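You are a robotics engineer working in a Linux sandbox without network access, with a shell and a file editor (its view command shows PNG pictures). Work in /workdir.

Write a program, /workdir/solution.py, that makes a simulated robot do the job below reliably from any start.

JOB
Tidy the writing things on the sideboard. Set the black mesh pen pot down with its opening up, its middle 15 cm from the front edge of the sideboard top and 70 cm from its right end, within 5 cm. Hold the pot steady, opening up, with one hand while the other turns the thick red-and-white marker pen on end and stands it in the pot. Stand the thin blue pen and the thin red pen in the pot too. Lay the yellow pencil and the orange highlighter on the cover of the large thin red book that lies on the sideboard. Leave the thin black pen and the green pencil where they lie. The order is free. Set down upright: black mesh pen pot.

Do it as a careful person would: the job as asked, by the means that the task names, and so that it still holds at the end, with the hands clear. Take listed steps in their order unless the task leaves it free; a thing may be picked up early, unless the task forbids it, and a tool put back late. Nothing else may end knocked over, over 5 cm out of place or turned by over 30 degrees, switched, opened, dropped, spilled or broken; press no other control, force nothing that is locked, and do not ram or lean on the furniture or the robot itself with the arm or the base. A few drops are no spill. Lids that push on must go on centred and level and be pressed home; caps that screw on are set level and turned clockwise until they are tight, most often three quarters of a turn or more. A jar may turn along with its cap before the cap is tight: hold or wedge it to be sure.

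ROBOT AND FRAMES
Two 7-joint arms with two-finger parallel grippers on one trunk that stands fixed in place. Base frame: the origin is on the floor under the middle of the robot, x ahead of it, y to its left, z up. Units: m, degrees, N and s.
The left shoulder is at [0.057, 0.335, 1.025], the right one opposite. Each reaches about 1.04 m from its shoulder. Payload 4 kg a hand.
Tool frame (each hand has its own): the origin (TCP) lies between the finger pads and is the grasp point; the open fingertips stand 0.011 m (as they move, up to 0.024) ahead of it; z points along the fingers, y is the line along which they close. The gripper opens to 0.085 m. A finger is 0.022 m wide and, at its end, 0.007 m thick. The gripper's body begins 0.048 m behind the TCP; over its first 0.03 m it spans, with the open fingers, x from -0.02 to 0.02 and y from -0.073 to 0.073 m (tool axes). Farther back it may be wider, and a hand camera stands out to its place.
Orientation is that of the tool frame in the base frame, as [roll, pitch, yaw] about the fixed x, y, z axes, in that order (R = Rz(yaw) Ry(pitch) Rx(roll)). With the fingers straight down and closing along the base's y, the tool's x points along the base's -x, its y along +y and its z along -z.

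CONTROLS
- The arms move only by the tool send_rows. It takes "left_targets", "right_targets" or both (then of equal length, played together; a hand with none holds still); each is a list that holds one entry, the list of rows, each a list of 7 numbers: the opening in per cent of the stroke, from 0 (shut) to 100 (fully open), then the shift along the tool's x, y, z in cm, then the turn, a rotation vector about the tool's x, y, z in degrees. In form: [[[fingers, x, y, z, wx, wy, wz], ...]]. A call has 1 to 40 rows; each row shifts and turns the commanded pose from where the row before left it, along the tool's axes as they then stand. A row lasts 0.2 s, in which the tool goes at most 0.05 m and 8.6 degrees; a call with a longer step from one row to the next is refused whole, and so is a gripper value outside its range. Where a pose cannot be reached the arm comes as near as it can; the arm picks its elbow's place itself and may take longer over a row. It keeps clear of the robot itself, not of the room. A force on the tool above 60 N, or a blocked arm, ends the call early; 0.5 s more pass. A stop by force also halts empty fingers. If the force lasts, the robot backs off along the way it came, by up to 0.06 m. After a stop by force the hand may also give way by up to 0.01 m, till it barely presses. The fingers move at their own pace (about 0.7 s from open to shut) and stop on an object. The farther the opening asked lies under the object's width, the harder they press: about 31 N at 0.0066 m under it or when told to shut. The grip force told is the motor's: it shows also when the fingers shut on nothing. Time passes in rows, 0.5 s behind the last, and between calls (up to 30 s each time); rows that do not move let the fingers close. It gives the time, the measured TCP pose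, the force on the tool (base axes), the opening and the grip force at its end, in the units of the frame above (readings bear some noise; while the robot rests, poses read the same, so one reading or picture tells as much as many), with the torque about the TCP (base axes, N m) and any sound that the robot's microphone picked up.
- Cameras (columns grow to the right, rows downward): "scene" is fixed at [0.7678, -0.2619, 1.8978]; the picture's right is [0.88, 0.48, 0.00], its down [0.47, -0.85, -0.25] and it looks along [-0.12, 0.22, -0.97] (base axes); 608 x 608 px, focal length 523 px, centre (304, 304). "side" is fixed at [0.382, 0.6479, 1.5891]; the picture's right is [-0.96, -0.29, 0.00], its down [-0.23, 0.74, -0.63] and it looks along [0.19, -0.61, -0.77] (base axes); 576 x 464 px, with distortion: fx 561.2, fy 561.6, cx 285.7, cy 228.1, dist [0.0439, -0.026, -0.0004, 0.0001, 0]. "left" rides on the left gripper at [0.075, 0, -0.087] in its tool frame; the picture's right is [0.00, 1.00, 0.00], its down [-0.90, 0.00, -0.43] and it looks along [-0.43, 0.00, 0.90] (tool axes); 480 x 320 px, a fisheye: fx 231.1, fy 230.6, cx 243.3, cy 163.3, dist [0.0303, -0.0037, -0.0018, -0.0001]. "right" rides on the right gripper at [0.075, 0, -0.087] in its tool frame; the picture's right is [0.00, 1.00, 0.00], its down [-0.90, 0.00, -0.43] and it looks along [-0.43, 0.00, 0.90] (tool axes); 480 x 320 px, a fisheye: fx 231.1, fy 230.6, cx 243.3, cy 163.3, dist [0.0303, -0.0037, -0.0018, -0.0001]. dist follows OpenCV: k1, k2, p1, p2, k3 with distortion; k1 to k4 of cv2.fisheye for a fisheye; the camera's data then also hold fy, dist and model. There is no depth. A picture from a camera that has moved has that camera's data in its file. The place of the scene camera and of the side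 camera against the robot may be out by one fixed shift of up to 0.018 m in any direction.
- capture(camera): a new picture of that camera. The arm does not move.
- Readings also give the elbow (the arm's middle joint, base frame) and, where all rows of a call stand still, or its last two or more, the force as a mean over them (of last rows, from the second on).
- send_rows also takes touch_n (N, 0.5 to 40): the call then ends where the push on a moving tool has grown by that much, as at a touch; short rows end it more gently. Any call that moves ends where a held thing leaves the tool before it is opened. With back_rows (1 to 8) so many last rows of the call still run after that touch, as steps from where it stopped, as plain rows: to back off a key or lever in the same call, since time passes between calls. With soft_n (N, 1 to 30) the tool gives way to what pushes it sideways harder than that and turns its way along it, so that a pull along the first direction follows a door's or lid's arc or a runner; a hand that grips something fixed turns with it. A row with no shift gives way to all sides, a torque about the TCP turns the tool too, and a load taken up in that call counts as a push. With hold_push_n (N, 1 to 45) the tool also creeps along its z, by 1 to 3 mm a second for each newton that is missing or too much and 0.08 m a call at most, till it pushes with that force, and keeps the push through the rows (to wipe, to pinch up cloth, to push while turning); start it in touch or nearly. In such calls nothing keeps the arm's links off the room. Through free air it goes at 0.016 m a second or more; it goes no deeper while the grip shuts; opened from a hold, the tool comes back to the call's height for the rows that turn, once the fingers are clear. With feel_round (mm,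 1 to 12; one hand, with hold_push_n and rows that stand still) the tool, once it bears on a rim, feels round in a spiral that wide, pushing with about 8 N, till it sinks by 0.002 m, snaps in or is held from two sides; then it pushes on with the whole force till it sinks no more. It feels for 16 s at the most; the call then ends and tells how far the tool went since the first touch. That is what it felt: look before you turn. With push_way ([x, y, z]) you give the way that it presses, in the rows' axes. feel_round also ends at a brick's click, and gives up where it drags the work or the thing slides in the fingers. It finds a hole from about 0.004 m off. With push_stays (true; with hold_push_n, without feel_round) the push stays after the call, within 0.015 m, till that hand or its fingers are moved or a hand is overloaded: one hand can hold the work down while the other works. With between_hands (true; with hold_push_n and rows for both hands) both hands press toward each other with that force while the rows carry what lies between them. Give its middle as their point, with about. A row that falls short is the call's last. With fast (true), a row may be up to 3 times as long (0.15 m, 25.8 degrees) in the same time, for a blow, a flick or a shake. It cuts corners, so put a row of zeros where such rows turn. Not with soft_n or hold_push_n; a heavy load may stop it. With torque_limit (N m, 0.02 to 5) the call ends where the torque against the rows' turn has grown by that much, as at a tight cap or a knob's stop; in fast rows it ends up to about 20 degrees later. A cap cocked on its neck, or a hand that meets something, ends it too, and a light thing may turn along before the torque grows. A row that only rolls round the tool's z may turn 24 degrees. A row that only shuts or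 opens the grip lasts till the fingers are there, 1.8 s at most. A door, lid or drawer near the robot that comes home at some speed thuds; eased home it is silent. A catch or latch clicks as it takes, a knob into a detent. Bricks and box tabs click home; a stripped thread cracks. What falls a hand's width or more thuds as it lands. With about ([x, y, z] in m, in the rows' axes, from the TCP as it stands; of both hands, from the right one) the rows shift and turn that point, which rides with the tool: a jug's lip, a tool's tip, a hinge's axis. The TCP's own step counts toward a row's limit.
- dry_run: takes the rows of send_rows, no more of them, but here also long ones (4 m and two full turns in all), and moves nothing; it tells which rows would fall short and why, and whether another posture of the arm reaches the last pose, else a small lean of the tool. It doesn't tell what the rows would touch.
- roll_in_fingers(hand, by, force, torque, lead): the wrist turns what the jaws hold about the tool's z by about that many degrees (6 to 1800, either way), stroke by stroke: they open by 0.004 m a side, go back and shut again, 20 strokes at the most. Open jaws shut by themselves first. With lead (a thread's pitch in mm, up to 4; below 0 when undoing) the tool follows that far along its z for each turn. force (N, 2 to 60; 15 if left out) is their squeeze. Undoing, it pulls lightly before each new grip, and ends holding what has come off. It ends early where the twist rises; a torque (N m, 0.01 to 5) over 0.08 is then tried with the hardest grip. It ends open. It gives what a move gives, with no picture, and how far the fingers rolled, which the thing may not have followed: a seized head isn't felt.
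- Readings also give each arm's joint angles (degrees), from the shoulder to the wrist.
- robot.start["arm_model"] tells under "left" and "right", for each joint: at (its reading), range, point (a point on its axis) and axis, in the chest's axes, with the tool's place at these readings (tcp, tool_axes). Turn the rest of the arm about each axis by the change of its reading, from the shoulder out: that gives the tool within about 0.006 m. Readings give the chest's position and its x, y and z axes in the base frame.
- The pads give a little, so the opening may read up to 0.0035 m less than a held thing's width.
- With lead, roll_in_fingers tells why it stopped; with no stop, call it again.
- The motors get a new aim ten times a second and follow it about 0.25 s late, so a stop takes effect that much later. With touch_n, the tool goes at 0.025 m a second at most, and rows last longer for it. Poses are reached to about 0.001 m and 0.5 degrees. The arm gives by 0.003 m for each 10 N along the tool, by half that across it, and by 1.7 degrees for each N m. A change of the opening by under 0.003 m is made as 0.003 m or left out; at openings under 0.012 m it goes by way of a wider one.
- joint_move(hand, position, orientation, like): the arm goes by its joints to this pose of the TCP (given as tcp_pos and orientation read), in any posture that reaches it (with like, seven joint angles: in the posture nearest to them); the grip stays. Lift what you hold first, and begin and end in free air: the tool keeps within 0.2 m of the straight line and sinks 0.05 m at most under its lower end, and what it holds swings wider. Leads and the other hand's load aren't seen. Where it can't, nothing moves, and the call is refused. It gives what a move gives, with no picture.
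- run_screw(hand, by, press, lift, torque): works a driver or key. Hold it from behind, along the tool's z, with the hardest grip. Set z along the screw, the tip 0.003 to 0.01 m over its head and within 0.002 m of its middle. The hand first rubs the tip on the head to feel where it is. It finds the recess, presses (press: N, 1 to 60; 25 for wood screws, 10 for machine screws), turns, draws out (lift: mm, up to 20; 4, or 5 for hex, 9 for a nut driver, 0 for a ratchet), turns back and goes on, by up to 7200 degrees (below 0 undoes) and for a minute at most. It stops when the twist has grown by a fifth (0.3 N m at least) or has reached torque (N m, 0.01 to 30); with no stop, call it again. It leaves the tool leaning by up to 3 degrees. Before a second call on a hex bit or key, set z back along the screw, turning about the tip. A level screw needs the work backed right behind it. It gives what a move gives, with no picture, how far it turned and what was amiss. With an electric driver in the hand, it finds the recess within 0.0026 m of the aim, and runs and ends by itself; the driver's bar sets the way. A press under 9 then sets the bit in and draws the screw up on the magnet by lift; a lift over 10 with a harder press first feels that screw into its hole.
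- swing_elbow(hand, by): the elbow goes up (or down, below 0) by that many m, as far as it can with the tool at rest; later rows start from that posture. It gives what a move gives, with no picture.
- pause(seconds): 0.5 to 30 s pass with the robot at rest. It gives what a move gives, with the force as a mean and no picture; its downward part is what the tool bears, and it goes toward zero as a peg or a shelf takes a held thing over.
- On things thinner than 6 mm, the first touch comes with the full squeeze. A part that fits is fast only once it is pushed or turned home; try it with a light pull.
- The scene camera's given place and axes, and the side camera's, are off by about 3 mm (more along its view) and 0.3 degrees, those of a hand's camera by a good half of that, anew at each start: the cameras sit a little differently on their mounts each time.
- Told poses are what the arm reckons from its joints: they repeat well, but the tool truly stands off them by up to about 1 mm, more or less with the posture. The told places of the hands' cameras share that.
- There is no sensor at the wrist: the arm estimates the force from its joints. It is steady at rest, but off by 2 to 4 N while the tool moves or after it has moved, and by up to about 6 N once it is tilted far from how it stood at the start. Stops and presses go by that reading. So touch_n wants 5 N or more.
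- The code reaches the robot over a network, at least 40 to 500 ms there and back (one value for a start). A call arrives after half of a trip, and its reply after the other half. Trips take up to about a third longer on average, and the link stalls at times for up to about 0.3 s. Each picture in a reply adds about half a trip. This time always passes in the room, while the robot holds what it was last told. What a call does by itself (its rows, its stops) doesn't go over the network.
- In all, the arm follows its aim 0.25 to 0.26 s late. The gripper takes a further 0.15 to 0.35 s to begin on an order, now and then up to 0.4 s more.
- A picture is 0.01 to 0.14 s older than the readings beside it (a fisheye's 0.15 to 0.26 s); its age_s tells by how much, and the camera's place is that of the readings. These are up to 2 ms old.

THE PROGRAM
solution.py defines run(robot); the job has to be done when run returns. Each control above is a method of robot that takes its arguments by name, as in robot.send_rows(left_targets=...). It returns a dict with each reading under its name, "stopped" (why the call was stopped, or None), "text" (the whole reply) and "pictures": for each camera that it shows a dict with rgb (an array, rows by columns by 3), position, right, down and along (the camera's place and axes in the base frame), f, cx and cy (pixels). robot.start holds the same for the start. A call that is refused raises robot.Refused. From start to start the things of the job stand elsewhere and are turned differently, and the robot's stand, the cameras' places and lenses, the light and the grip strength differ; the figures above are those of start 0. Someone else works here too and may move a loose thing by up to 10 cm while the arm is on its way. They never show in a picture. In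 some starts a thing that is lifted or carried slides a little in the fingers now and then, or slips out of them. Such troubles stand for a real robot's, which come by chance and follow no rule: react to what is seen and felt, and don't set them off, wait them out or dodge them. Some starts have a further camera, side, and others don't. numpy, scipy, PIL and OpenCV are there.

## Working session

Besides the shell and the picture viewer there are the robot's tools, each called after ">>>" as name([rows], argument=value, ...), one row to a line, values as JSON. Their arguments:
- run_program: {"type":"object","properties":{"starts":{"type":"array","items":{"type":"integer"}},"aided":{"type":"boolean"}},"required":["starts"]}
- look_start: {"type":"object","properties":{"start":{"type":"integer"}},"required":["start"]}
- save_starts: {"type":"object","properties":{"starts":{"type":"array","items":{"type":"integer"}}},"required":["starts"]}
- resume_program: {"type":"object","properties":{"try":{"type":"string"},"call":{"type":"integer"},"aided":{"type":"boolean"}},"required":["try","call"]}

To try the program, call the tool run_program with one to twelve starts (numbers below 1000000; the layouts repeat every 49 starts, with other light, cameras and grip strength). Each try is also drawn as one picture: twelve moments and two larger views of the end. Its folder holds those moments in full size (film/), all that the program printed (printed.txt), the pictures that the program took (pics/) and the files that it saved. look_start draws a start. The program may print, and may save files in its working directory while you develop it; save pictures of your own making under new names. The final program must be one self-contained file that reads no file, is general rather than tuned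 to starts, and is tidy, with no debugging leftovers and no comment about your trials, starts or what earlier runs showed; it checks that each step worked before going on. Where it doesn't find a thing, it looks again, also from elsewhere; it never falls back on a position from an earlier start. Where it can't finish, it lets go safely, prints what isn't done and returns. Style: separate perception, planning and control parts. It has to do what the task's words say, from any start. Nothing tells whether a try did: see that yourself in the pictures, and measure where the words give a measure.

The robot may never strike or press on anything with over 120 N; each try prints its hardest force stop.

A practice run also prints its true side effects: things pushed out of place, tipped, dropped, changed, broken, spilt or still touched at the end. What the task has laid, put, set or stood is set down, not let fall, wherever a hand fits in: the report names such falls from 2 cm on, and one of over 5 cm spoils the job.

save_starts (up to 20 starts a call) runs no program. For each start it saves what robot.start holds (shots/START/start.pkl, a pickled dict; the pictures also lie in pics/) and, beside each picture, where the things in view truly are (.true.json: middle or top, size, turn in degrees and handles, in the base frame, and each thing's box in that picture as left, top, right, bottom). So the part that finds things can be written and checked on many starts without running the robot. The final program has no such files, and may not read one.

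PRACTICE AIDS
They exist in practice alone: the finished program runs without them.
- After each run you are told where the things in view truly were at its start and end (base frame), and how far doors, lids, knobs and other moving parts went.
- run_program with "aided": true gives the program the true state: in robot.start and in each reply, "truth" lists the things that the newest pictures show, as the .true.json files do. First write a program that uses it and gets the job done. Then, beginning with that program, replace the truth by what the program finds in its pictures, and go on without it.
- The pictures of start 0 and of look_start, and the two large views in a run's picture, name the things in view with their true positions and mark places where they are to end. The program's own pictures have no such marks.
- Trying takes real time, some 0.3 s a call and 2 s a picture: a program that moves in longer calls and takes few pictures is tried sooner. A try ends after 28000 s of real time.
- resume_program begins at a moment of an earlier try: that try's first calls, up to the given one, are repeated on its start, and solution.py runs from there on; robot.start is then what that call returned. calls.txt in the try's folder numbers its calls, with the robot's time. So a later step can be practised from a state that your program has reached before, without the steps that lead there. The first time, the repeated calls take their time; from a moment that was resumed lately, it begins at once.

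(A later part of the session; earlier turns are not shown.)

View /workdir/runs/020_start1006/film.png

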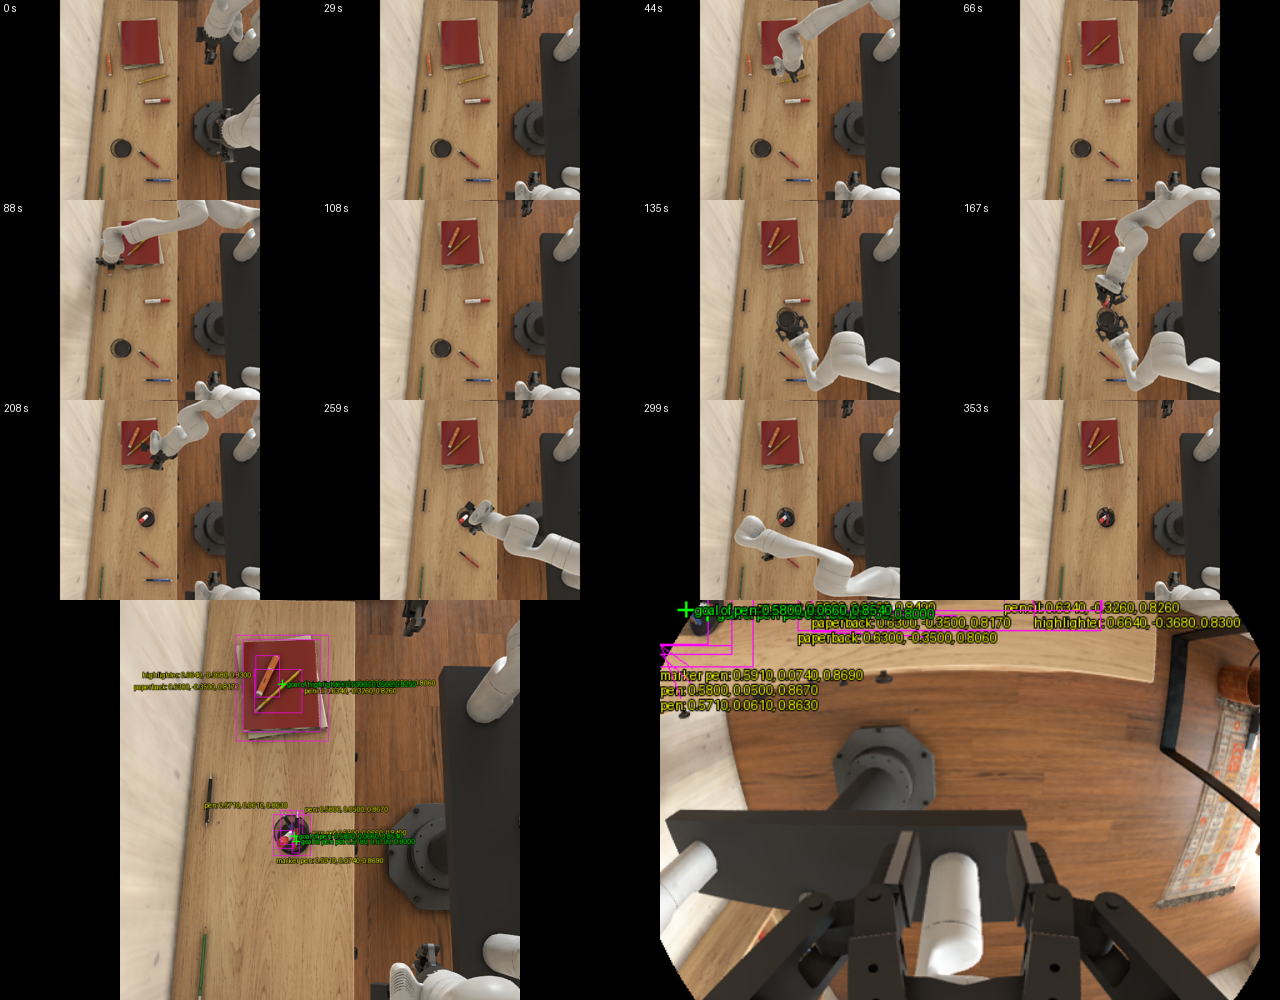

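```bash
cd /workdir; ls runs/020_start1006 runs/020_start1006/film; cat runs/020_start1006/printed.txt; grep -n "stopped\|left the" runs/020_start1000/calls.txt | head; sed -n 1,3p runs/020_start1001/calls.txt; cat dev/fake_a.txt | tail -n +21; cat dev/ends.py
```

```text
runs/020_start1006:
calls.txt
film
film.png
pics
printed.txt
solution.py

runs/020_start1006/film:
00_0s.png
01_29s.png
02_44s.png
03_66s.png
04_88s.png
05_108s.png
06_135s.png
07_167s.png
08_208s.png
09_259s.png
10_299s.png
11_353s.png
Setback: the marker has left the fingers
The writing things are tidied.
1 7.9 s joint_move
2 16.1 s joint_move
3 18.4 s send_rows
20  32s sp10 j2 -6 wall17 rs4 yel:r0.0 m42 hig:r0.4 m36 pot:l-60 mar:r0.0 blu:l0.3 red:l0.4
21  31s sp14 j2 -15 wall4 rs4 yel:r0.0 m34 hig:r1.7 m49 pot:l-60 mar:r0.0 blu:l0.3 red:l0.3
22  32s sp11 j2 -6 wall17 rs1 yel:r0.0 m37 hig:r0.2 m40 pot:l-60 mar:r0.0 blu:l0.3 red:l0.4
23  32s sp9 j2 -7 wall24 rs1 yel:r0.0 m33 hig:r0.8 m51 pot:l-60 mar:r0.0 blu:l0.0 red:l0.0
24  37s sp10 j2 -8 wall13 rs1 yel:r0.0 m44 hig:l3.4 m29 pot:l-60 mar:r0.0 blu:l0.0 red:l0.0
25  36s sp4 j2 -8 wall15 rs2 yel:r0.0 m39 hig:r0.2 m40 pot:l-75 mar:r0.0 blu:l0.0 red:l0.0
26  38s sp9 j2 -11 wall10 rs1 yel:r0.0 m38 hig:r2.1 m45 pot:l-60 mar:r0.0 blu:l0.0 red:l0.0
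27  36s sp13 j2 -6 wall13 rs1 yel:r0.0 m36 pot:l-60 mar:r0.0 hig:l1.9 m28 blu:l0.3 red:l0.0
28  26s sp15 j2 -6 wall19 rs1 yel:r0.0 m43 hig:r1.8 m37 pot:l-60 mar:r1.5 blu:l0.0 red:l0.3
29  35s sp13 j2 -7 wall16 rs2 yel:r0.0 m35 pot:l-60 mar:r0.0 hig:l2.0 ASIDE hig:r0.2 m41 blu:l0.3 red:l0.0
30  26s sp10 j2 -9 wall17 rs3 yel:r0.0 m38 hig:r1.2 m40 flip pot:l-60 mar:r0.0 blu:l0.3 red:l0.0
31  29s sp9 j2 -8 wall16 rs1 yel:r0.0 m37 hig:r2.5 m49 pot:l-75 mar:r0.2 blu:l0.0 red:l0.0
32  30s sp9 j2 -8 wall16 rs1 yel:r0.0 m44 hig:r0.2 m44 pot:l-75 mar:r0.2 blu:l0.0 red:l0.0
33  31s sp8 j2 -10 wall19 rs1 yel:r0.0 m38 hig:r0.2 m34 pot:l-60 mar:r0.0 blu:l0.0 red:l0.0
34  29s sp14 j2 -8 wall15 rs2 yel:r0.0 m42 hig:r0.2 m41 pot:l-75 mar:r0.0 blu:l0.0 red:l0.0
35  30s sp8 j2 -7 wall16 rs2 yel:r0.0 m33 hig:r0.2 m40 pot:l-60 mar:r0.0 blu:l0.3 red:l0.0
36  31s sp14 j2 -6 wall12 rs0 yel:r0.0 m37 pot:l-60 mar:r0.0 hig:l2.6 m28 blu:l0.3 red:l0.0
37  24s sp8 j2 -7 wall6 rs2 yel:r0.0 m36 hig:r0.4 m46 pot:l-60 mar:r0.0 blu:l0.0 red:l0.3
38  29s sp8 j2 -7 wall12 rs2 yel:r0.0 m44 hig:r0.2 m51 pot:l-60 mar:r0.0 blu:l0.0 red:l0.0
39  26s sp9 j2 -7 wall6 rs2 yel:r0.0 m45 hig:r0.2 m33 pot:l-60 mar:r0.0 blu:l0.0 red:l0.3
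40  28s sp4 j2 -11 wall21 rs3 yel:r0.0 m43 hig:r0.2 m42 pot:l-60 mar:r0.0 blu:l0.0 red:l0.0
41  31s sp10 j2 -7 wall16 rs2 yel:r0.0 m37 hig:r2.1 m49 pot:l-60 mar:r0.0 blu:l0.0 red:l0.0 flip
42  29s sp8 j2 -6 wall17 rs1 yel:r0.0 m44 hig:r3.2 m49 pot:l-60 mar:r0.0 blu:l0.3 red:l0.0
43  41s sp15 j2 -8 wall15 rs2 yel:r0.0 m38 hig:r0.2 m34 pot:l-75 mar:r0.0 flip blu:l0.0 red:l0.0
44  27s sp11 j2 -8 wall16 rs2 yel:r0.7 m44 hig:r0.2 m37 pot:l-75 mar:r0.0 blu:l0.0 red:l0.0
45  27s sp8 j2 -9 wall20 rs1 yel:r0.0 m45 hig:r0.3 m37 pot:l-60 mar:r0.0 blu:l0.0 red:l0.0
46  26s sp9 j2 -7 wall10 rs1 yel:r0.0 m40 hig:r1.3 m47 pot:l-60 mar:r0.0 blu:l0.0 red:l0.0
47  28s sp11 j2 -6 wall19 rs0 yel:r0.3 m45 hig:r0.2 m40 pot:l-60 mar:r0.0 blu:l0.3 red:l0.0
48  28s sp8 j2 -7 wall15 rs3 yel:r0.0 m44 hig:r3.4 m49 pot:l-60 mar:r0.0 blu:l0.0 red:l0.3
exec(open('/workdir/dev/lib.py').read())
IM=[]
for rid in sys.argv[1:]:
    cs=[c for c in caps(rid) if 'inspect' in c.stack][-2:]
    c=cs[0]; v=c.view(); u,w=v.project(c.world.pot+0.08*UP).astype(int)
    im=np.pad(v.rgb[...,::-1],((100,100),(100,100),(0,0)))[w+10:w+190,u+10:u+190]; im=cv2.resize(im,(300,300),interpolation=cv2.INTER_CUBIC); cv2.putText(im,rid,(5,18),0,0.6,(0,255,0),1); IM.append(im)
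montage(IM,4)
```

```bash
cd /workdir; awk '$2>160 && $2<235' runs/020_start1006/calls.txt; ls runs/020_start1006/pics | tr '\n' ' '
```

```text
82 160.2 s send_rows
83 161.6 s dry_run
84 167.2 s send_rows
85 167.2 s capture
86 168.7 s dry_run
87 170.7 s send_rows
88 170.7 s capture
89 172.3 s dry_run
90 173.5 s send_rows
91 178.0 s send_rows
92 179.9 s send_rows
93 184.3 s send_rows
94 185.8 s send_rows
95 186.9 s send_rows
96 189.7 s send_rows
97 189.8 s capture
98 195.5 s send_rows
99 197.1 s send_rows
100 197.2 s capture
101 201.1 s send_rows
102 201.2 s capture
103 204.6 s send_rows
104 207.5 s send_rows
105 207.6 s capture
106 211.8 s send_rows
107 214.9 s send_rows
108 215.0 s capture
109 219.4 s send_rows
110 221.8 s send_rows
111 221.9 s capture
112 225.1 s send_rows
113 228.3 s send_rows
114 228.4 s capture
115 233.4 s send_rows
000_left.json 000_left.png 000_right.json 000_right.png 000_scene.json 000_scene.png 000_side.json 000_side.png 006_left.json 006_left.png 010_right.json 010_right.png 012_scene.json 012_scene.png 013_scene.json 013_scene.png 017_right.json 017_right.png 022_right.json 022_right.png 032_right.json 032_right.png 039_right.json 039_right.png 043_scene.json 043_scene.png 047_right.json 047_right.png 052_right.json 052_right.png 062_right.json 062_right.png 069_right.json 069_right.png 073_scene.json 073_scene.png 077_left.json 077_left.png 081_left.json 081_left.png 088_left.json 088_left.png 092_right.json 092_right.png 096_right.json 096_right.png 106_right.json 106_right.png 109_right.json 109_right.png 120_left.json 120_left.png 123_scene.json 123_scene.png 125_right.json 125_right.png 128_right.json 128_right.png 132_left.json 132_left.png 136_left.json 136_left.png 139_left.json 139_left.png 144_left.json 144_left.png 149_left.json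 149_left.png 158_left.json 158_left.png 161_left.json 161_left.png 166_left.json 166_left.png 170_left.json 170_left.png 173_scene.json 173_scene.png 176_left.json 176_left.png 180_left.json 180_left.png 189_left.json 189_left.png 192_left.json 192_left.png 198_left.json 198_left.png 201_left.json 201_left.png 206_scene.json 206_scene.png 208_left.json 208_left.png 211_right.json 211_right.png 
```

```bash
cd /workdir; python - <<'E'
import cv2,numpy as np
ims=[cv2.imread(f'runs/020_start1006/pics/{n}.png') for n in ['096_right','106_right','109_right','120_left','125_right','128_right']]
ims=[cv2.resize(i,(600,400),interpolation=cv2.INTER_CUBIC) for i in ims]
cv2.imwrite('dev/m0.png',np.vstack([np.hstack(ims[i:i+2]) for i in (0,2,4)]))
E
```

```text
(no output)
```

View /workdir/dev/m0.png

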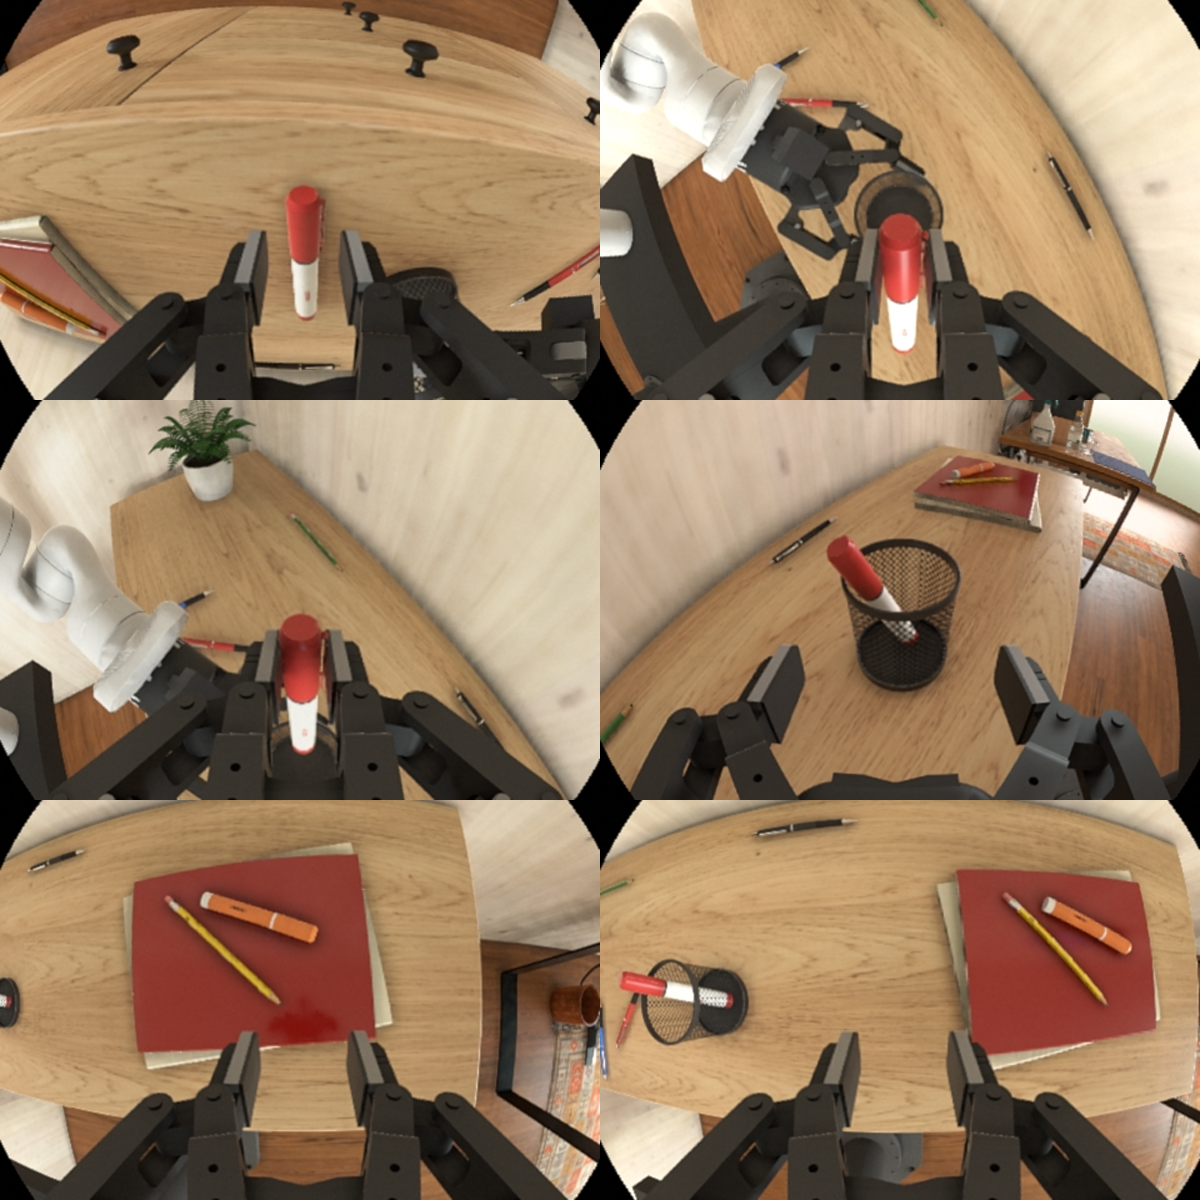

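```bash
cd /workdir; cat > dev/final_views.py <<'E'
import sys,glob,cv2,numpy as np,os
T=[]
for d in sorted(glob.glob(f'/workdir/runs/{sys.argv[1]}_start*')):
    ps=sorted(p for p in glob.glob(d+'/pics/*.png') if 'scene' not in p and 'side' not in p)[-2:]
    im=np.hstack([cv2.resize(cv2.imread(p)[:220,60:420],(324,198),interpolation=cv2.INTER_AREA) for p in ps])
    cv2.putText(im,os.path.basename(d)[4:],(5,18),0,0.6,(0,255,0),2); T.append(im)
if len(T)%2: T.append(0*T[0])
cv2.imwrite('/workdir/dev/m0.png',np.vstack([np.hstack(T[i:i+2]) for i in range(0,len(T),2)]))
E
python dev/final_views.py 020
```

```text
(no output)
```

View /workdir/dev/m0.png

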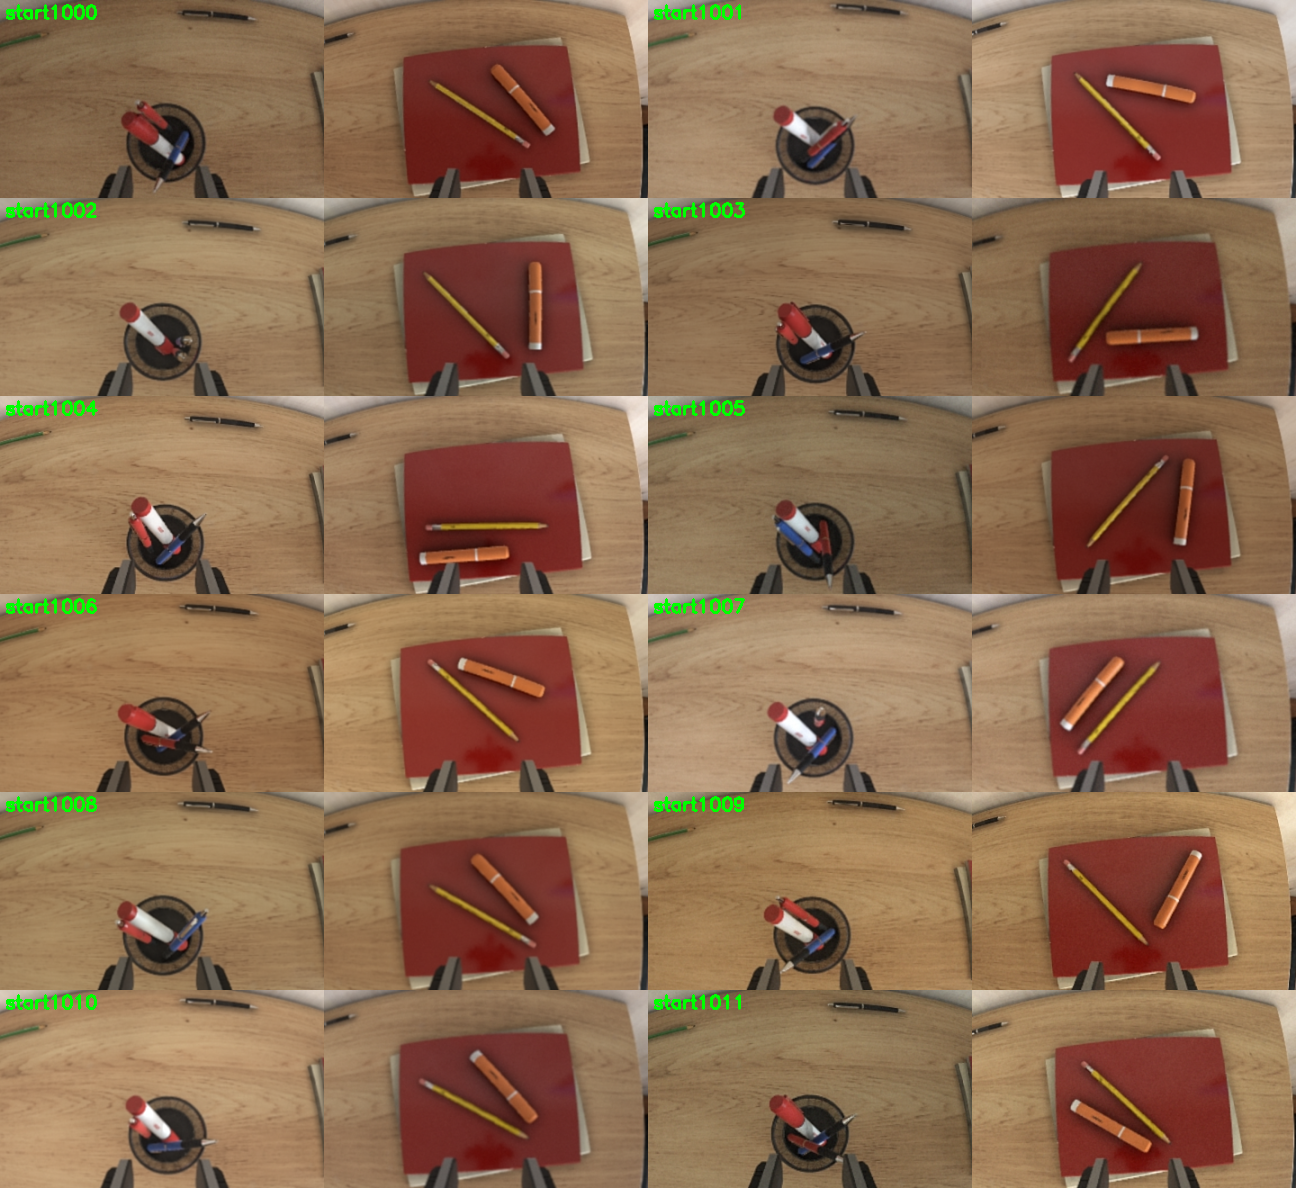

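>>> run_program(starts=[1012,1013,1014,1015,1016,1017,1018,1019,1020,1021,1022,1023])

```text
start 1012: the program ran to its end; ended at 317 s after 168 calls; force stops 0; side effects: none; picture: runs/021_start1012/film.png
truly, at the start (base frame, m): pen pot middle [0.665, 0.152, 0.849], turned 11.0 degrees; sideboard top top [0.638, 0.02, 0.8], turned -90.0 degrees; marker pen middle [0.53, -0.09, 0.809], turned 0.0 degrees; pen middle [0.504, 0.275, 0.805], turned -9.0 degrees; pen middle [0.55, 0.23, 0.805], turned 0.0 degrees; pencil middle [0.498, -0.204, 0.804], turned 9.0 degrees; paperback middle [0.63, -0.4, 0.817], turned -63.0 degrees; highlighter middle [0.7, -0.169, 0.808], turned 129.0 degrees
truly, at the end (base frame, m): pen pot middle [0.583, 0.02, 0.849], turned -4.0 degrees; sideboard top top [0.638, 0.02, 0.8], turned -90.0 degrees; marker pen middle [0.599, 0.023, 0.869], turned 50.0 degrees; pen middle [0.587, 0.01, 0.862], turned 168.0 degrees; pen middle [0.579, 0.016, 0.866], turned -50.0 degrees; pencil middle [0.625, -0.386, 0.826], turned 53.0 degrees; paperback middle [0.63, -0.4, 0.817], turned -67.0 degrees; highlighter middle [0.663, -0.417, 0.83], turned 67.0 degrees; paperback middle [0.63, -0.4, 0.806], turned 172.0 degrees
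truly, parts that move: top sideboard drawer slides from 0 (shut) to 308 (open) mm: 0 at the start, 0 to 0 on the way, 0 at the end; left sideboard door turns from 0 (shut) to 108 (open) degrees: 0 at the start, 0 to 0 on the way, 0 at the end
The writing things are tidied.

start 1013: the program ran to its end; ended at 369 s after 191 calls; force stops 0; side effects: none; picture: runs/021_start1013/film.png
truly, at the start (base frame, m): pen pot middle [0.673, 0.257, 0.849], turned -99.0 degrees; sideboard top top [0.638, 0.12, 0.8], turned -90.0 degrees; marker pen middle [0.53, 0.01, 0.809], turned 0.0 degrees; pen middle [0.52, 0.4, 0.805], turned 0.0 degrees; pen middle [0.533, 0.308, 0.805], turned -124.0 degrees; pencil middle [0.525, -0.07, 0.804], turned 170.0 degrees; paperback middle [0.63, -0.3, 0.817], turned -63.0 degrees; highlighter middle [0.702, 0.05, 0.808], turned -179.0 degrees; paperback middle [0.63, -0.3, 0.806], turned 76.0 degrees
truly, at the end (base frame, m): pen pot middle [0.58, 0.112, 0.849], turned -136.0 degrees; sideboard top top [0.638, 0.12, 0.8], turned -90.0 degrees; marker pen middle [0.581, 0.13, 0.87], turned -119.0 degrees; pen middle [0.593, 0.12, 0.868], turned 64.0 degrees; pen middle [0.59, 0.105, 0.863], turned -152.0 degrees; pencil middle [0.629, -0.285, 0.826], turned 141.0 degrees; paperback middle [0.63, -0.3, 0.817], turned -65.0 degrees; highlighter middle [0.639, -0.241, 0.83], turned 152.0 degrees; paperback middle [0.63, -0.3, 0.806], turned -110.0 degrees
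truly, parts that move: top sideboard drawer slides from 0 (shut) to 308 (open) mm: 0 at the start, 0 to 0 on the way, 0 at the end
Setback: stopped in row 8 (right hand): the held thing left the tool; the commanded pose is now the measured one
The writing things are tidied.

start 1014: the program ran to its end; ended at 393 s after 180 calls; force stops 0; side effects: none; picture: runs/021_start1014/film.png
truly, at the start (base frame, m): pen pot middle [0.658, 0.18, 0.849], turned -90.0 degrees; sideboard top top [0.638, 0.07, 0.8], turned -90.0 degrees; marker pen middle [0.518, -0.04, 0.809], turned 0.0 degrees; pen middle [0.508, 0.35, 0.805], turned 0.0 degrees; pen middle [0.534, 0.297, 0.805], turned -7.0 degrees; pencil middle [0.517, -0.128, 0.804], turned -179.0 degrees; paperback middle [0.63, -0.35, 0.817], turned -63.0 degrees; highlighter middle [0.651, 0.002, 0.808], turned -177.0 degrees; paperback middle [0.63, -0.35, 0.806], turned 76.0 degrees
truly, at the end (base frame, m): pen pot middle [0.578, 0.063, 0.849], turned -105.0 degrees; sideboard top top [0.638, 0.07, 0.8], turned -90.0 degrees; marker pen middle [0.59, 0.075, 0.87], turned -119.0 degrees; pen middle [0.579, 0.056, 0.863], turned -49.0 degrees; pen middle [0.576, 0.042, 0.869], turned -40.0 degrees; pencil middle [0.631, -0.337, 0.826], turned 137.0 degrees; paperback middle [0.63, -0.35, 0.817], turned -65.0 degrees; highlighter middle [0.64, -0.292, 0.83], turned 151.0 degrees; paperback middle [0.63, -0.35, 0.806], turned -112.0 degrees
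truly, parts that move: top sideboard drawer slides from 0 (shut) to 308 (open) mm: 0 at the start, 0 to 0 on the way, 0 at the end; middle sideboard drawer slides from 0 (shut) to 308 (open) mm: 0 at the start, 0 to 0 on the way, 0 at the end
Setback: the right hand has no way to go on
The writing things are tidied.

start 1015: the program ran to its end; ended at 322 s after 170 calls; force stops 0; side effects: none; picture: runs/021_start1015/film.png
truly, at the start (base frame, m): pen pot middle [0.739, 0.18, 0.849], turned -90.0 degrees; sideboard top top [0.688, 0.07, 0.8], turned -90.0 degrees; marker pen middle [0.599, -0.04, 0.809], turned 0.0 degrees; pen middle [0.589, 0.35, 0.805], turned 0.0 degrees; pen middle [0.607, 0.249, 0.805], turned 92.0 degrees; pencil middle [0.668, -0.155, 0.804], turned -5.0 degrees; paperback middle [0.68, -0.35, 0.817], turned -63.0 degrees; highlighter middle [0.758, 0.003, 0.808], turned -133.0 degrees
truly, at the end (base frame, m): pen pot middle [0.63, 0.067, 0.849], turned -105.0 degrees; sideboard top top [0.688, 0.07, 0.8], turned -90.0 degrees; marker pen middle [0.638, 0.073, 0.867], turned -131.0 degrees; pen middle [0.62, 0.053, 0.865], turned -60.0 degrees; pen middle [0.613, 0.064, 0.864], turned -103.0 degrees; pencil middle [0.674, -0.306, 0.826], turned -35.0 degrees; paperback middle [0.68, -0.35, 0.817], turned -62.0 degrees; highlighter middle [0.683, -0.414, 0.83], turned -164.0 degrees
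truly, parts that move: top sideboard drawer slides from 0 (shut) to 308 (open) mm: 0 at the start, 0 to 0 on the way, 0 at the end
The writing things are tidied.

start 1016: the program ran to its end; ended at 380 s after 200 calls; force stops 0; side effects: none; picture: runs/021_start1016/film.png
truly, at the start (base frame, m): pen pot middle [0.752, 0.18, 0.849], turned -90.0 degrees; sideboard top top [0.738, 0.07, 0.8], turned -90.0 degrees; marker pen middle [0.627, -0.039, 0.809], turned 4.0 degrees; pen middle [0.602, 0.35, 0.805], turned 0.0 degrees; pen middle [0.645, 0.269, 0.805], turned -22.0 degrees; pencil middle [0.632, -0.12, 0.804], turned 0.0 degrees; paperback middle [0.73, -0.35, 0.817], turned -63.0 degrees; highlighter middle [0.886, 0.132, 0.808], turned -52.0 degrees
truly, at the end (base frame, m): pen pot middle [0.68, 0.069, 0.849], turned -90.0 degrees; sideboard top top [0.738, 0.07, 0.8], turned -90.0 degrees; marker pen middle [0.683, 0.081, 0.867], turned -128.0 degrees; pen middle [0.694, 0.067, 0.865], turned 60.0 degrees; pen middle [0.655, 0.061, 0.871], turned -107.0 degrees; pencil middle [0.725, -0.313, 0.826], turned 45.0 degrees; paperback middle [0.73, -0.35, 0.817], turned -66.0 degrees; highlighter middle [0.763, -0.389, 0.83], turned -66.0 degrees
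truly, parts that move: top sideboard drawer slides from 0 (shut) to 308 (open) mm: 0 at the start, 0 to 0 on the way, 0 at the end
The writing things are tidied.

start 1017: the program ran to its end; ended at 475 s after 240 calls; force stops 0; side effects: none; picture: runs/021_start1017/film.png
truly, at the start (base frame, m): pen pot middle [0.712, 0.115, 0.849], turned 124.0 degrees; sideboard top top [0.688, 0.02, 0.8], turned -90.0 degrees; marker pen middle [0.58, -0.102, 0.809], turned 0.0 degrees; pen middle [0.57, 0.288, 0.805], turned 0.0 degrees; pen middle [0.6, 0.218, 0.805], turned 0.0 degrees; pencil middle [0.622, -0.154, 0.804], turned -8.0 degrees; paperback middle [0.68, -0.4, 0.817], turned -63.0 degrees; highlighter middle [0.726, -0.022, 0.808], turned -93.0 degrees
truly, at the end (base frame, m): pen pot middle [0.633, 0.015, 0.849], turned 78.0 degrees; sideboard top top [0.688, 0.02, 0.8], turned -90.0 degrees; marker pen middle [0.643, 0.023, 0.868], turned 47.0 degrees; pen middle [0.627, 0.003, 0.864], turned -54.0 degrees; pen middle [0.624, 0.037, 0.875], turned -70.0 degrees; pencil middle [0.673, -0.374, 0.826], turned -38.0 degrees; paperback middle [0.68, -0.4, 0.817], turned -60.0 degrees; highlighter middle [0.654, -0.422, 0.83], turned -61.0 degrees
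truly, parts that move: top sideboard drawer slides from 0 (shut) to 308 (open) mm: 0 at the start, 0 to 0 on the way, 0 at the end
Setback: the right hand has no way to go on
Setback: stopped in row 5 (right hand): the held thing left the tool; the commanded pose is now the measured one
Setback: stopped in row 9 (right hand): the held thing left the tool; the commanded pose is now the measured one
The writing things are tidied.

start 1018: the program ran to its end; ended at 381 s after 187 calls; force stops 0; side effects: none; picture: runs/021_start1018/film.png
truly, at the start (base frame, m): pen pot middle [0.72, 0.23, 0.849], turned -90.0 degrees; sideboard top top [0.688, 0.12, 0.8], turned -90.0 degrees; marker pen middle [0.58, 0.01, 0.809], turned 0.0 degrees; pen middle [0.57, 0.4, 0.805], turned 0.0 degrees; pen middle [0.599, 0.296, 0.805], turned 42.0 degrees; pencil middle [0.488, 0.033, 0.804], turned -85.0 degrees; paperback middle [0.68, -0.3, 0.817], turned -63.0 degrees; highlighter middle [0.538, -0.088, 0.808], turned 2.0 degrees; paperback middle [0.68, -0.3, 0.806], turned 76.0 degrees
truly, at the end (base frame, m): pen pot middle [0.629, 0.117, 0.849], turned -90.0 degrees; sideboard top top [0.688, 0.12, 0.8], turned -90.0 degrees; marker pen middle [0.636, 0.132, 0.869], turned -121.0 degrees; pen middle [0.607, 0.136, 0.875], turned 140.0 degrees; pen middle [0.641, 0.09, 0.875], turned -59.0 degrees; pencil middle [0.65, -0.295, 0.826], turned -85.0 degrees; paperback middle [0.68, -0.3, 0.817], turned -64.0 degrees; highlighter middle [0.693, -0.276, 0.83], turned -73.0 degrees
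truly, parts that move: top sideboard drawer slides from 0 (shut) to 308 (open) mm: 0 at the start, 0 to 0 on the way, 0 at the end
The writing things are tidied.

start 1019: the program ran to its end; ended at 392 s after 169 calls; force stops 0; side effects: none; picture: runs/021_start1019/film.png
truly, at the start (base frame, m): pen pot middle [0.705, 0.13, 0.849], turned -90.0 degrees; sideboard top top [0.688, 0.02, 0.8], turned -90.0 degrees; marker pen middle [0.6, -0.088, 0.809], turned 170.0 degrees; pen middle [0.555, 0.3, 0.805], turned 0.0 degrees; pen middle [0.585, 0.23, 0.805], turned 0.0 degrees; pencil middle [0.499, -0.095, 0.804], turned 83.0 degrees; paperback middle [0.68, -0.4, 0.817], turned -63.0 degrees; highlighter middle [0.751, -0.003, 0.808], turned 42.0 degrees
truly, at the end (base frame, m): pen pot middle [0.63, 0.022, 0.849], turned -105.0 degrees; sideboard top top [0.688, 0.02, 0.8], turned -90.0 degrees; marker pen middle [0.637, 0.03, 0.867], turned 49.0 degrees; pen middle [0.606, 0.031, 0.875], turned -166.0 degrees; pen middle [0.653, 0.022, 0.871], turned 52.0 degrees; pencil middle [0.649, -0.409, 0.826], turned 83.0 degrees; paperback middle [0.68, -0.4, 0.817], turned -66.0 degrees; highlighter middle [0.706, -0.358, 0.83], turned 57.0 degrees
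truly, parts that move: top sideboard drawer slides from 0 (shut) to 308 (open) mm: 0 at the start, 0 to 0 on the way, 0 at the end; middle sideboard drawer slides from 0 (shut) to 308 (open) mm: 0 at the start, 0 to 0 on the way, 0 at the end
The writing things are tidied.

start 1020: the program ran to its end; ended at 315 s after 169 calls; force stops 0; side effects: none; picture: runs/021_start1020/film.png
truly, at the start (base frame, m): pen pot middle [0.682, 0.212, 0.849], turned -1.0 degrees; sideboard top top [0.638, 0.07, 0.8], turned -90.0 degrees; marker pen middle [0.53, -0.04, 0.809], turned 0.0 degrees; pen middle [0.53, 0.414, 0.805], turned 56.0 degrees; pen middle [0.55, 0.28, 0.805], turned 0.0 degrees; pencil middle [0.523, -0.104, 0.804], turned -155.0 degrees; paperback middle [0.63, -0.35, 0.817], turned -63.0 degrees; highlighter middle [0.666, -0.063, 0.808], turned 97.0 degrees
truly, at the end (base frame, m): pen pot middle [0.579, 0.066, 0.849], turned -32.0 degrees; sideboard top top [0.638, 0.07, 0.8], turned -90.0 degrees; marker pen middle [0.589, 0.081, 0.87], turned -113.0 degrees; pen middle [0.584, 0.064, 0.862], turned 174.0 degrees; pen middle [0.591, 0.05, 0.869], turned -3.0 degrees; pencil middle [0.635, -0.329, 0.826], turned -126.0 degrees; paperback middle [0.63, -0.35, 0.817], turned -61.0 degrees; highlighter middle [0.602, -0.31, 0.83], turned 67.0 degrees; paperback middle [0.63, -0.35, 0.806], turned -51.0 degrees
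truly, parts that move: top sideboard drawer slides from 0 (shut) to 308 (open) mm: 0 at the start, 0 to 0 on the way, 0 at the end; left sideboard door turns from 0 (shut) to 108 (open) degrees: 0 at the start, 0 to 0 on the way, 0 at the end
The writing things are tidied.

start 1021: the program ran to its end; ended at 357 s after 170 calls; force stops 0; side effects: none; picture: runs/021_start1021/film.png
truly, at the start (base frame, m): pen pot middle [0.701, 0.272, 0.849], turned 10.0 degrees; sideboard top top [0.688, 0.12, 0.8], turned -90.0 degrees; marker pen middle [0.58, 0.022, 0.809], turned 0.0 degrees; pen middle [0.571, 0.491, 0.805], turned -171.0 degrees; pen middle [0.613, 0.311, 0.805], turned 104.0 degrees; pencil middle [0.548, -0.074, 0.804], turned 171.0 degrees; paperback middle [0.68, -0.3, 0.817], turned -63.0 degrees; highlighter middle [0.768, 0.079, 0.808], turned 151.0 degrees
truly, at the end (base frame, m): pen pot middle [0.627, 0.115, 0.849], turned 9.0 degrees; sideboard top top [0.688, 0.12, 0.8], turned -90.0 degrees; marker pen middle [0.635, 0.13, 0.87], turned -118.0 degrees; pen middle [0.632, 0.111, 0.862], turned 160.0 degrees; pen middle [0.628, 0.099, 0.865], turned -16.0 degrees; pencil middle [0.681, -0.285, 0.826], turned 141.0 degrees; paperback middle [0.68, -0.3, 0.817], turned -62.0 degrees; highlighter middle [0.668, -0.324, 0.83], turned 150.0 degrees
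truly, parts that move: top sideboard drawer slides from 0 (shut) to 308 (open) mm: 0 at the start, 0 to 0 on the way, 0 at the end
The writing things are tidied.

start 1022: the program ran to its end; ended at 331 s after 176 calls; force stops 0; side effects: none; picture: runs/021_start1022/film.png
truly, at the start (base frame, m): pen pot middle [0.789, 0.164, 0.849], turned 8.0 degrees; sideboard top top [0.738, 0.02, 0.8], turned -90.0 degrees; marker pen middle [0.63, -0.09, 0.809], turned 0.0 degrees; pen middle [0.627, 0.326, 0.805], turned 23.0 degrees; pen middle [0.646, 0.261, 0.805], turned -7.0 degrees; pencil middle [0.622, -0.13, 0.804], turned -5.0 degrees; paperback middle [0.73, -0.4, 0.817], turned -63.0 degrees; highlighter middle [0.847, -0.096, 0.808], turned 90.0 degrees
truly, at the end (base frame, m): pen pot middle [0.681, 0.017, 0.849], turned -7.0 degrees; sideboard top top [0.738, 0.02, 0.8], turned -90.0 degrees; marker pen middle [0.692, 0.03, 0.87], turned -131.0 degrees; pen middle [0.684, 0.007, 0.863], turned -26.0 degrees; pen middle [0.675, 0.013, 0.867], turned -60.0 degrees; pencil middle [0.701, -0.398, 0.826], turned -80.0 degrees; paperback middle [0.73, -0.4, 0.817], turned -66.0 degrees; highlighter middle [0.759, -0.377, 0.83], turned 90.0 degrees
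truly, parts that move: top sideboard drawer slides from 0 (shut) to 308 (open) mm: 0 at the start, 0 to 0 on the way, 0 at the end; left sideboard door turns from 0 (shut) to 108 (open) degrees: 0 at the start, 0 to 0 on the way, 0 at the end
The writing things are tidied.

start 1023: the program ran to its end; ended at 334 s after 170 calls; force stops 0; side effects: none; picture: runs/021_start1023/film.png
truly, at the start (base frame, m): pen pot middle [0.653, 0.18, 0.849], turned -90.0 degrees; sideboard top top [0.638, 0.07, 0.8], turned -90.0 degrees; marker pen middle [0.533, -0.048, 0.809], turned -151.0 degrees; pen middle [0.503, 0.35, 0.805], turned 0.0 degrees; pen middle [0.533, 0.28, 0.805], turned 0.0 degrees; pencil middle [0.565, -0.139, 0.804], turned -175.0 degrees; paperback middle [0.63, -0.35, 0.817], turned -63.0 degrees; highlighter middle [0.726, -0.132, 0.808], turned 178.0 degrees; paperback middle [0.63, -0.35, 0.806], turned 76.0 degrees
truly, at the end (base frame, m): pen pot middle [0.579, 0.066, 0.849], turned -105.0 degrees; sideboard top top [0.638, 0.07, 0.8], turned -90.0 degrees; marker pen middle [0.593, 0.075, 0.87], turned 55.0 degrees; pen middle [0.58, 0.059, 0.863], turned -49.0 degrees; pen middle [0.578, 0.043, 0.87], turned -38.0 degrees; pencil middle [0.633, -0.333, 0.826], turned 140.0 degrees; paperback middle [0.63, -0.35, 0.817], turned -63.0 degrees; highlighter middle [0.635, -0.411, 0.83], turned 177.0 degrees; paperback middle [0.63, -0.35, 0.806], turned 92.0 degrees
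truly, parts that move: top sideboard drawer slides from 0 (shut) to 308 (open) mm: 0 at the start, 0 to 0 on the way, 0 at the end
The writing things are tidied.
```

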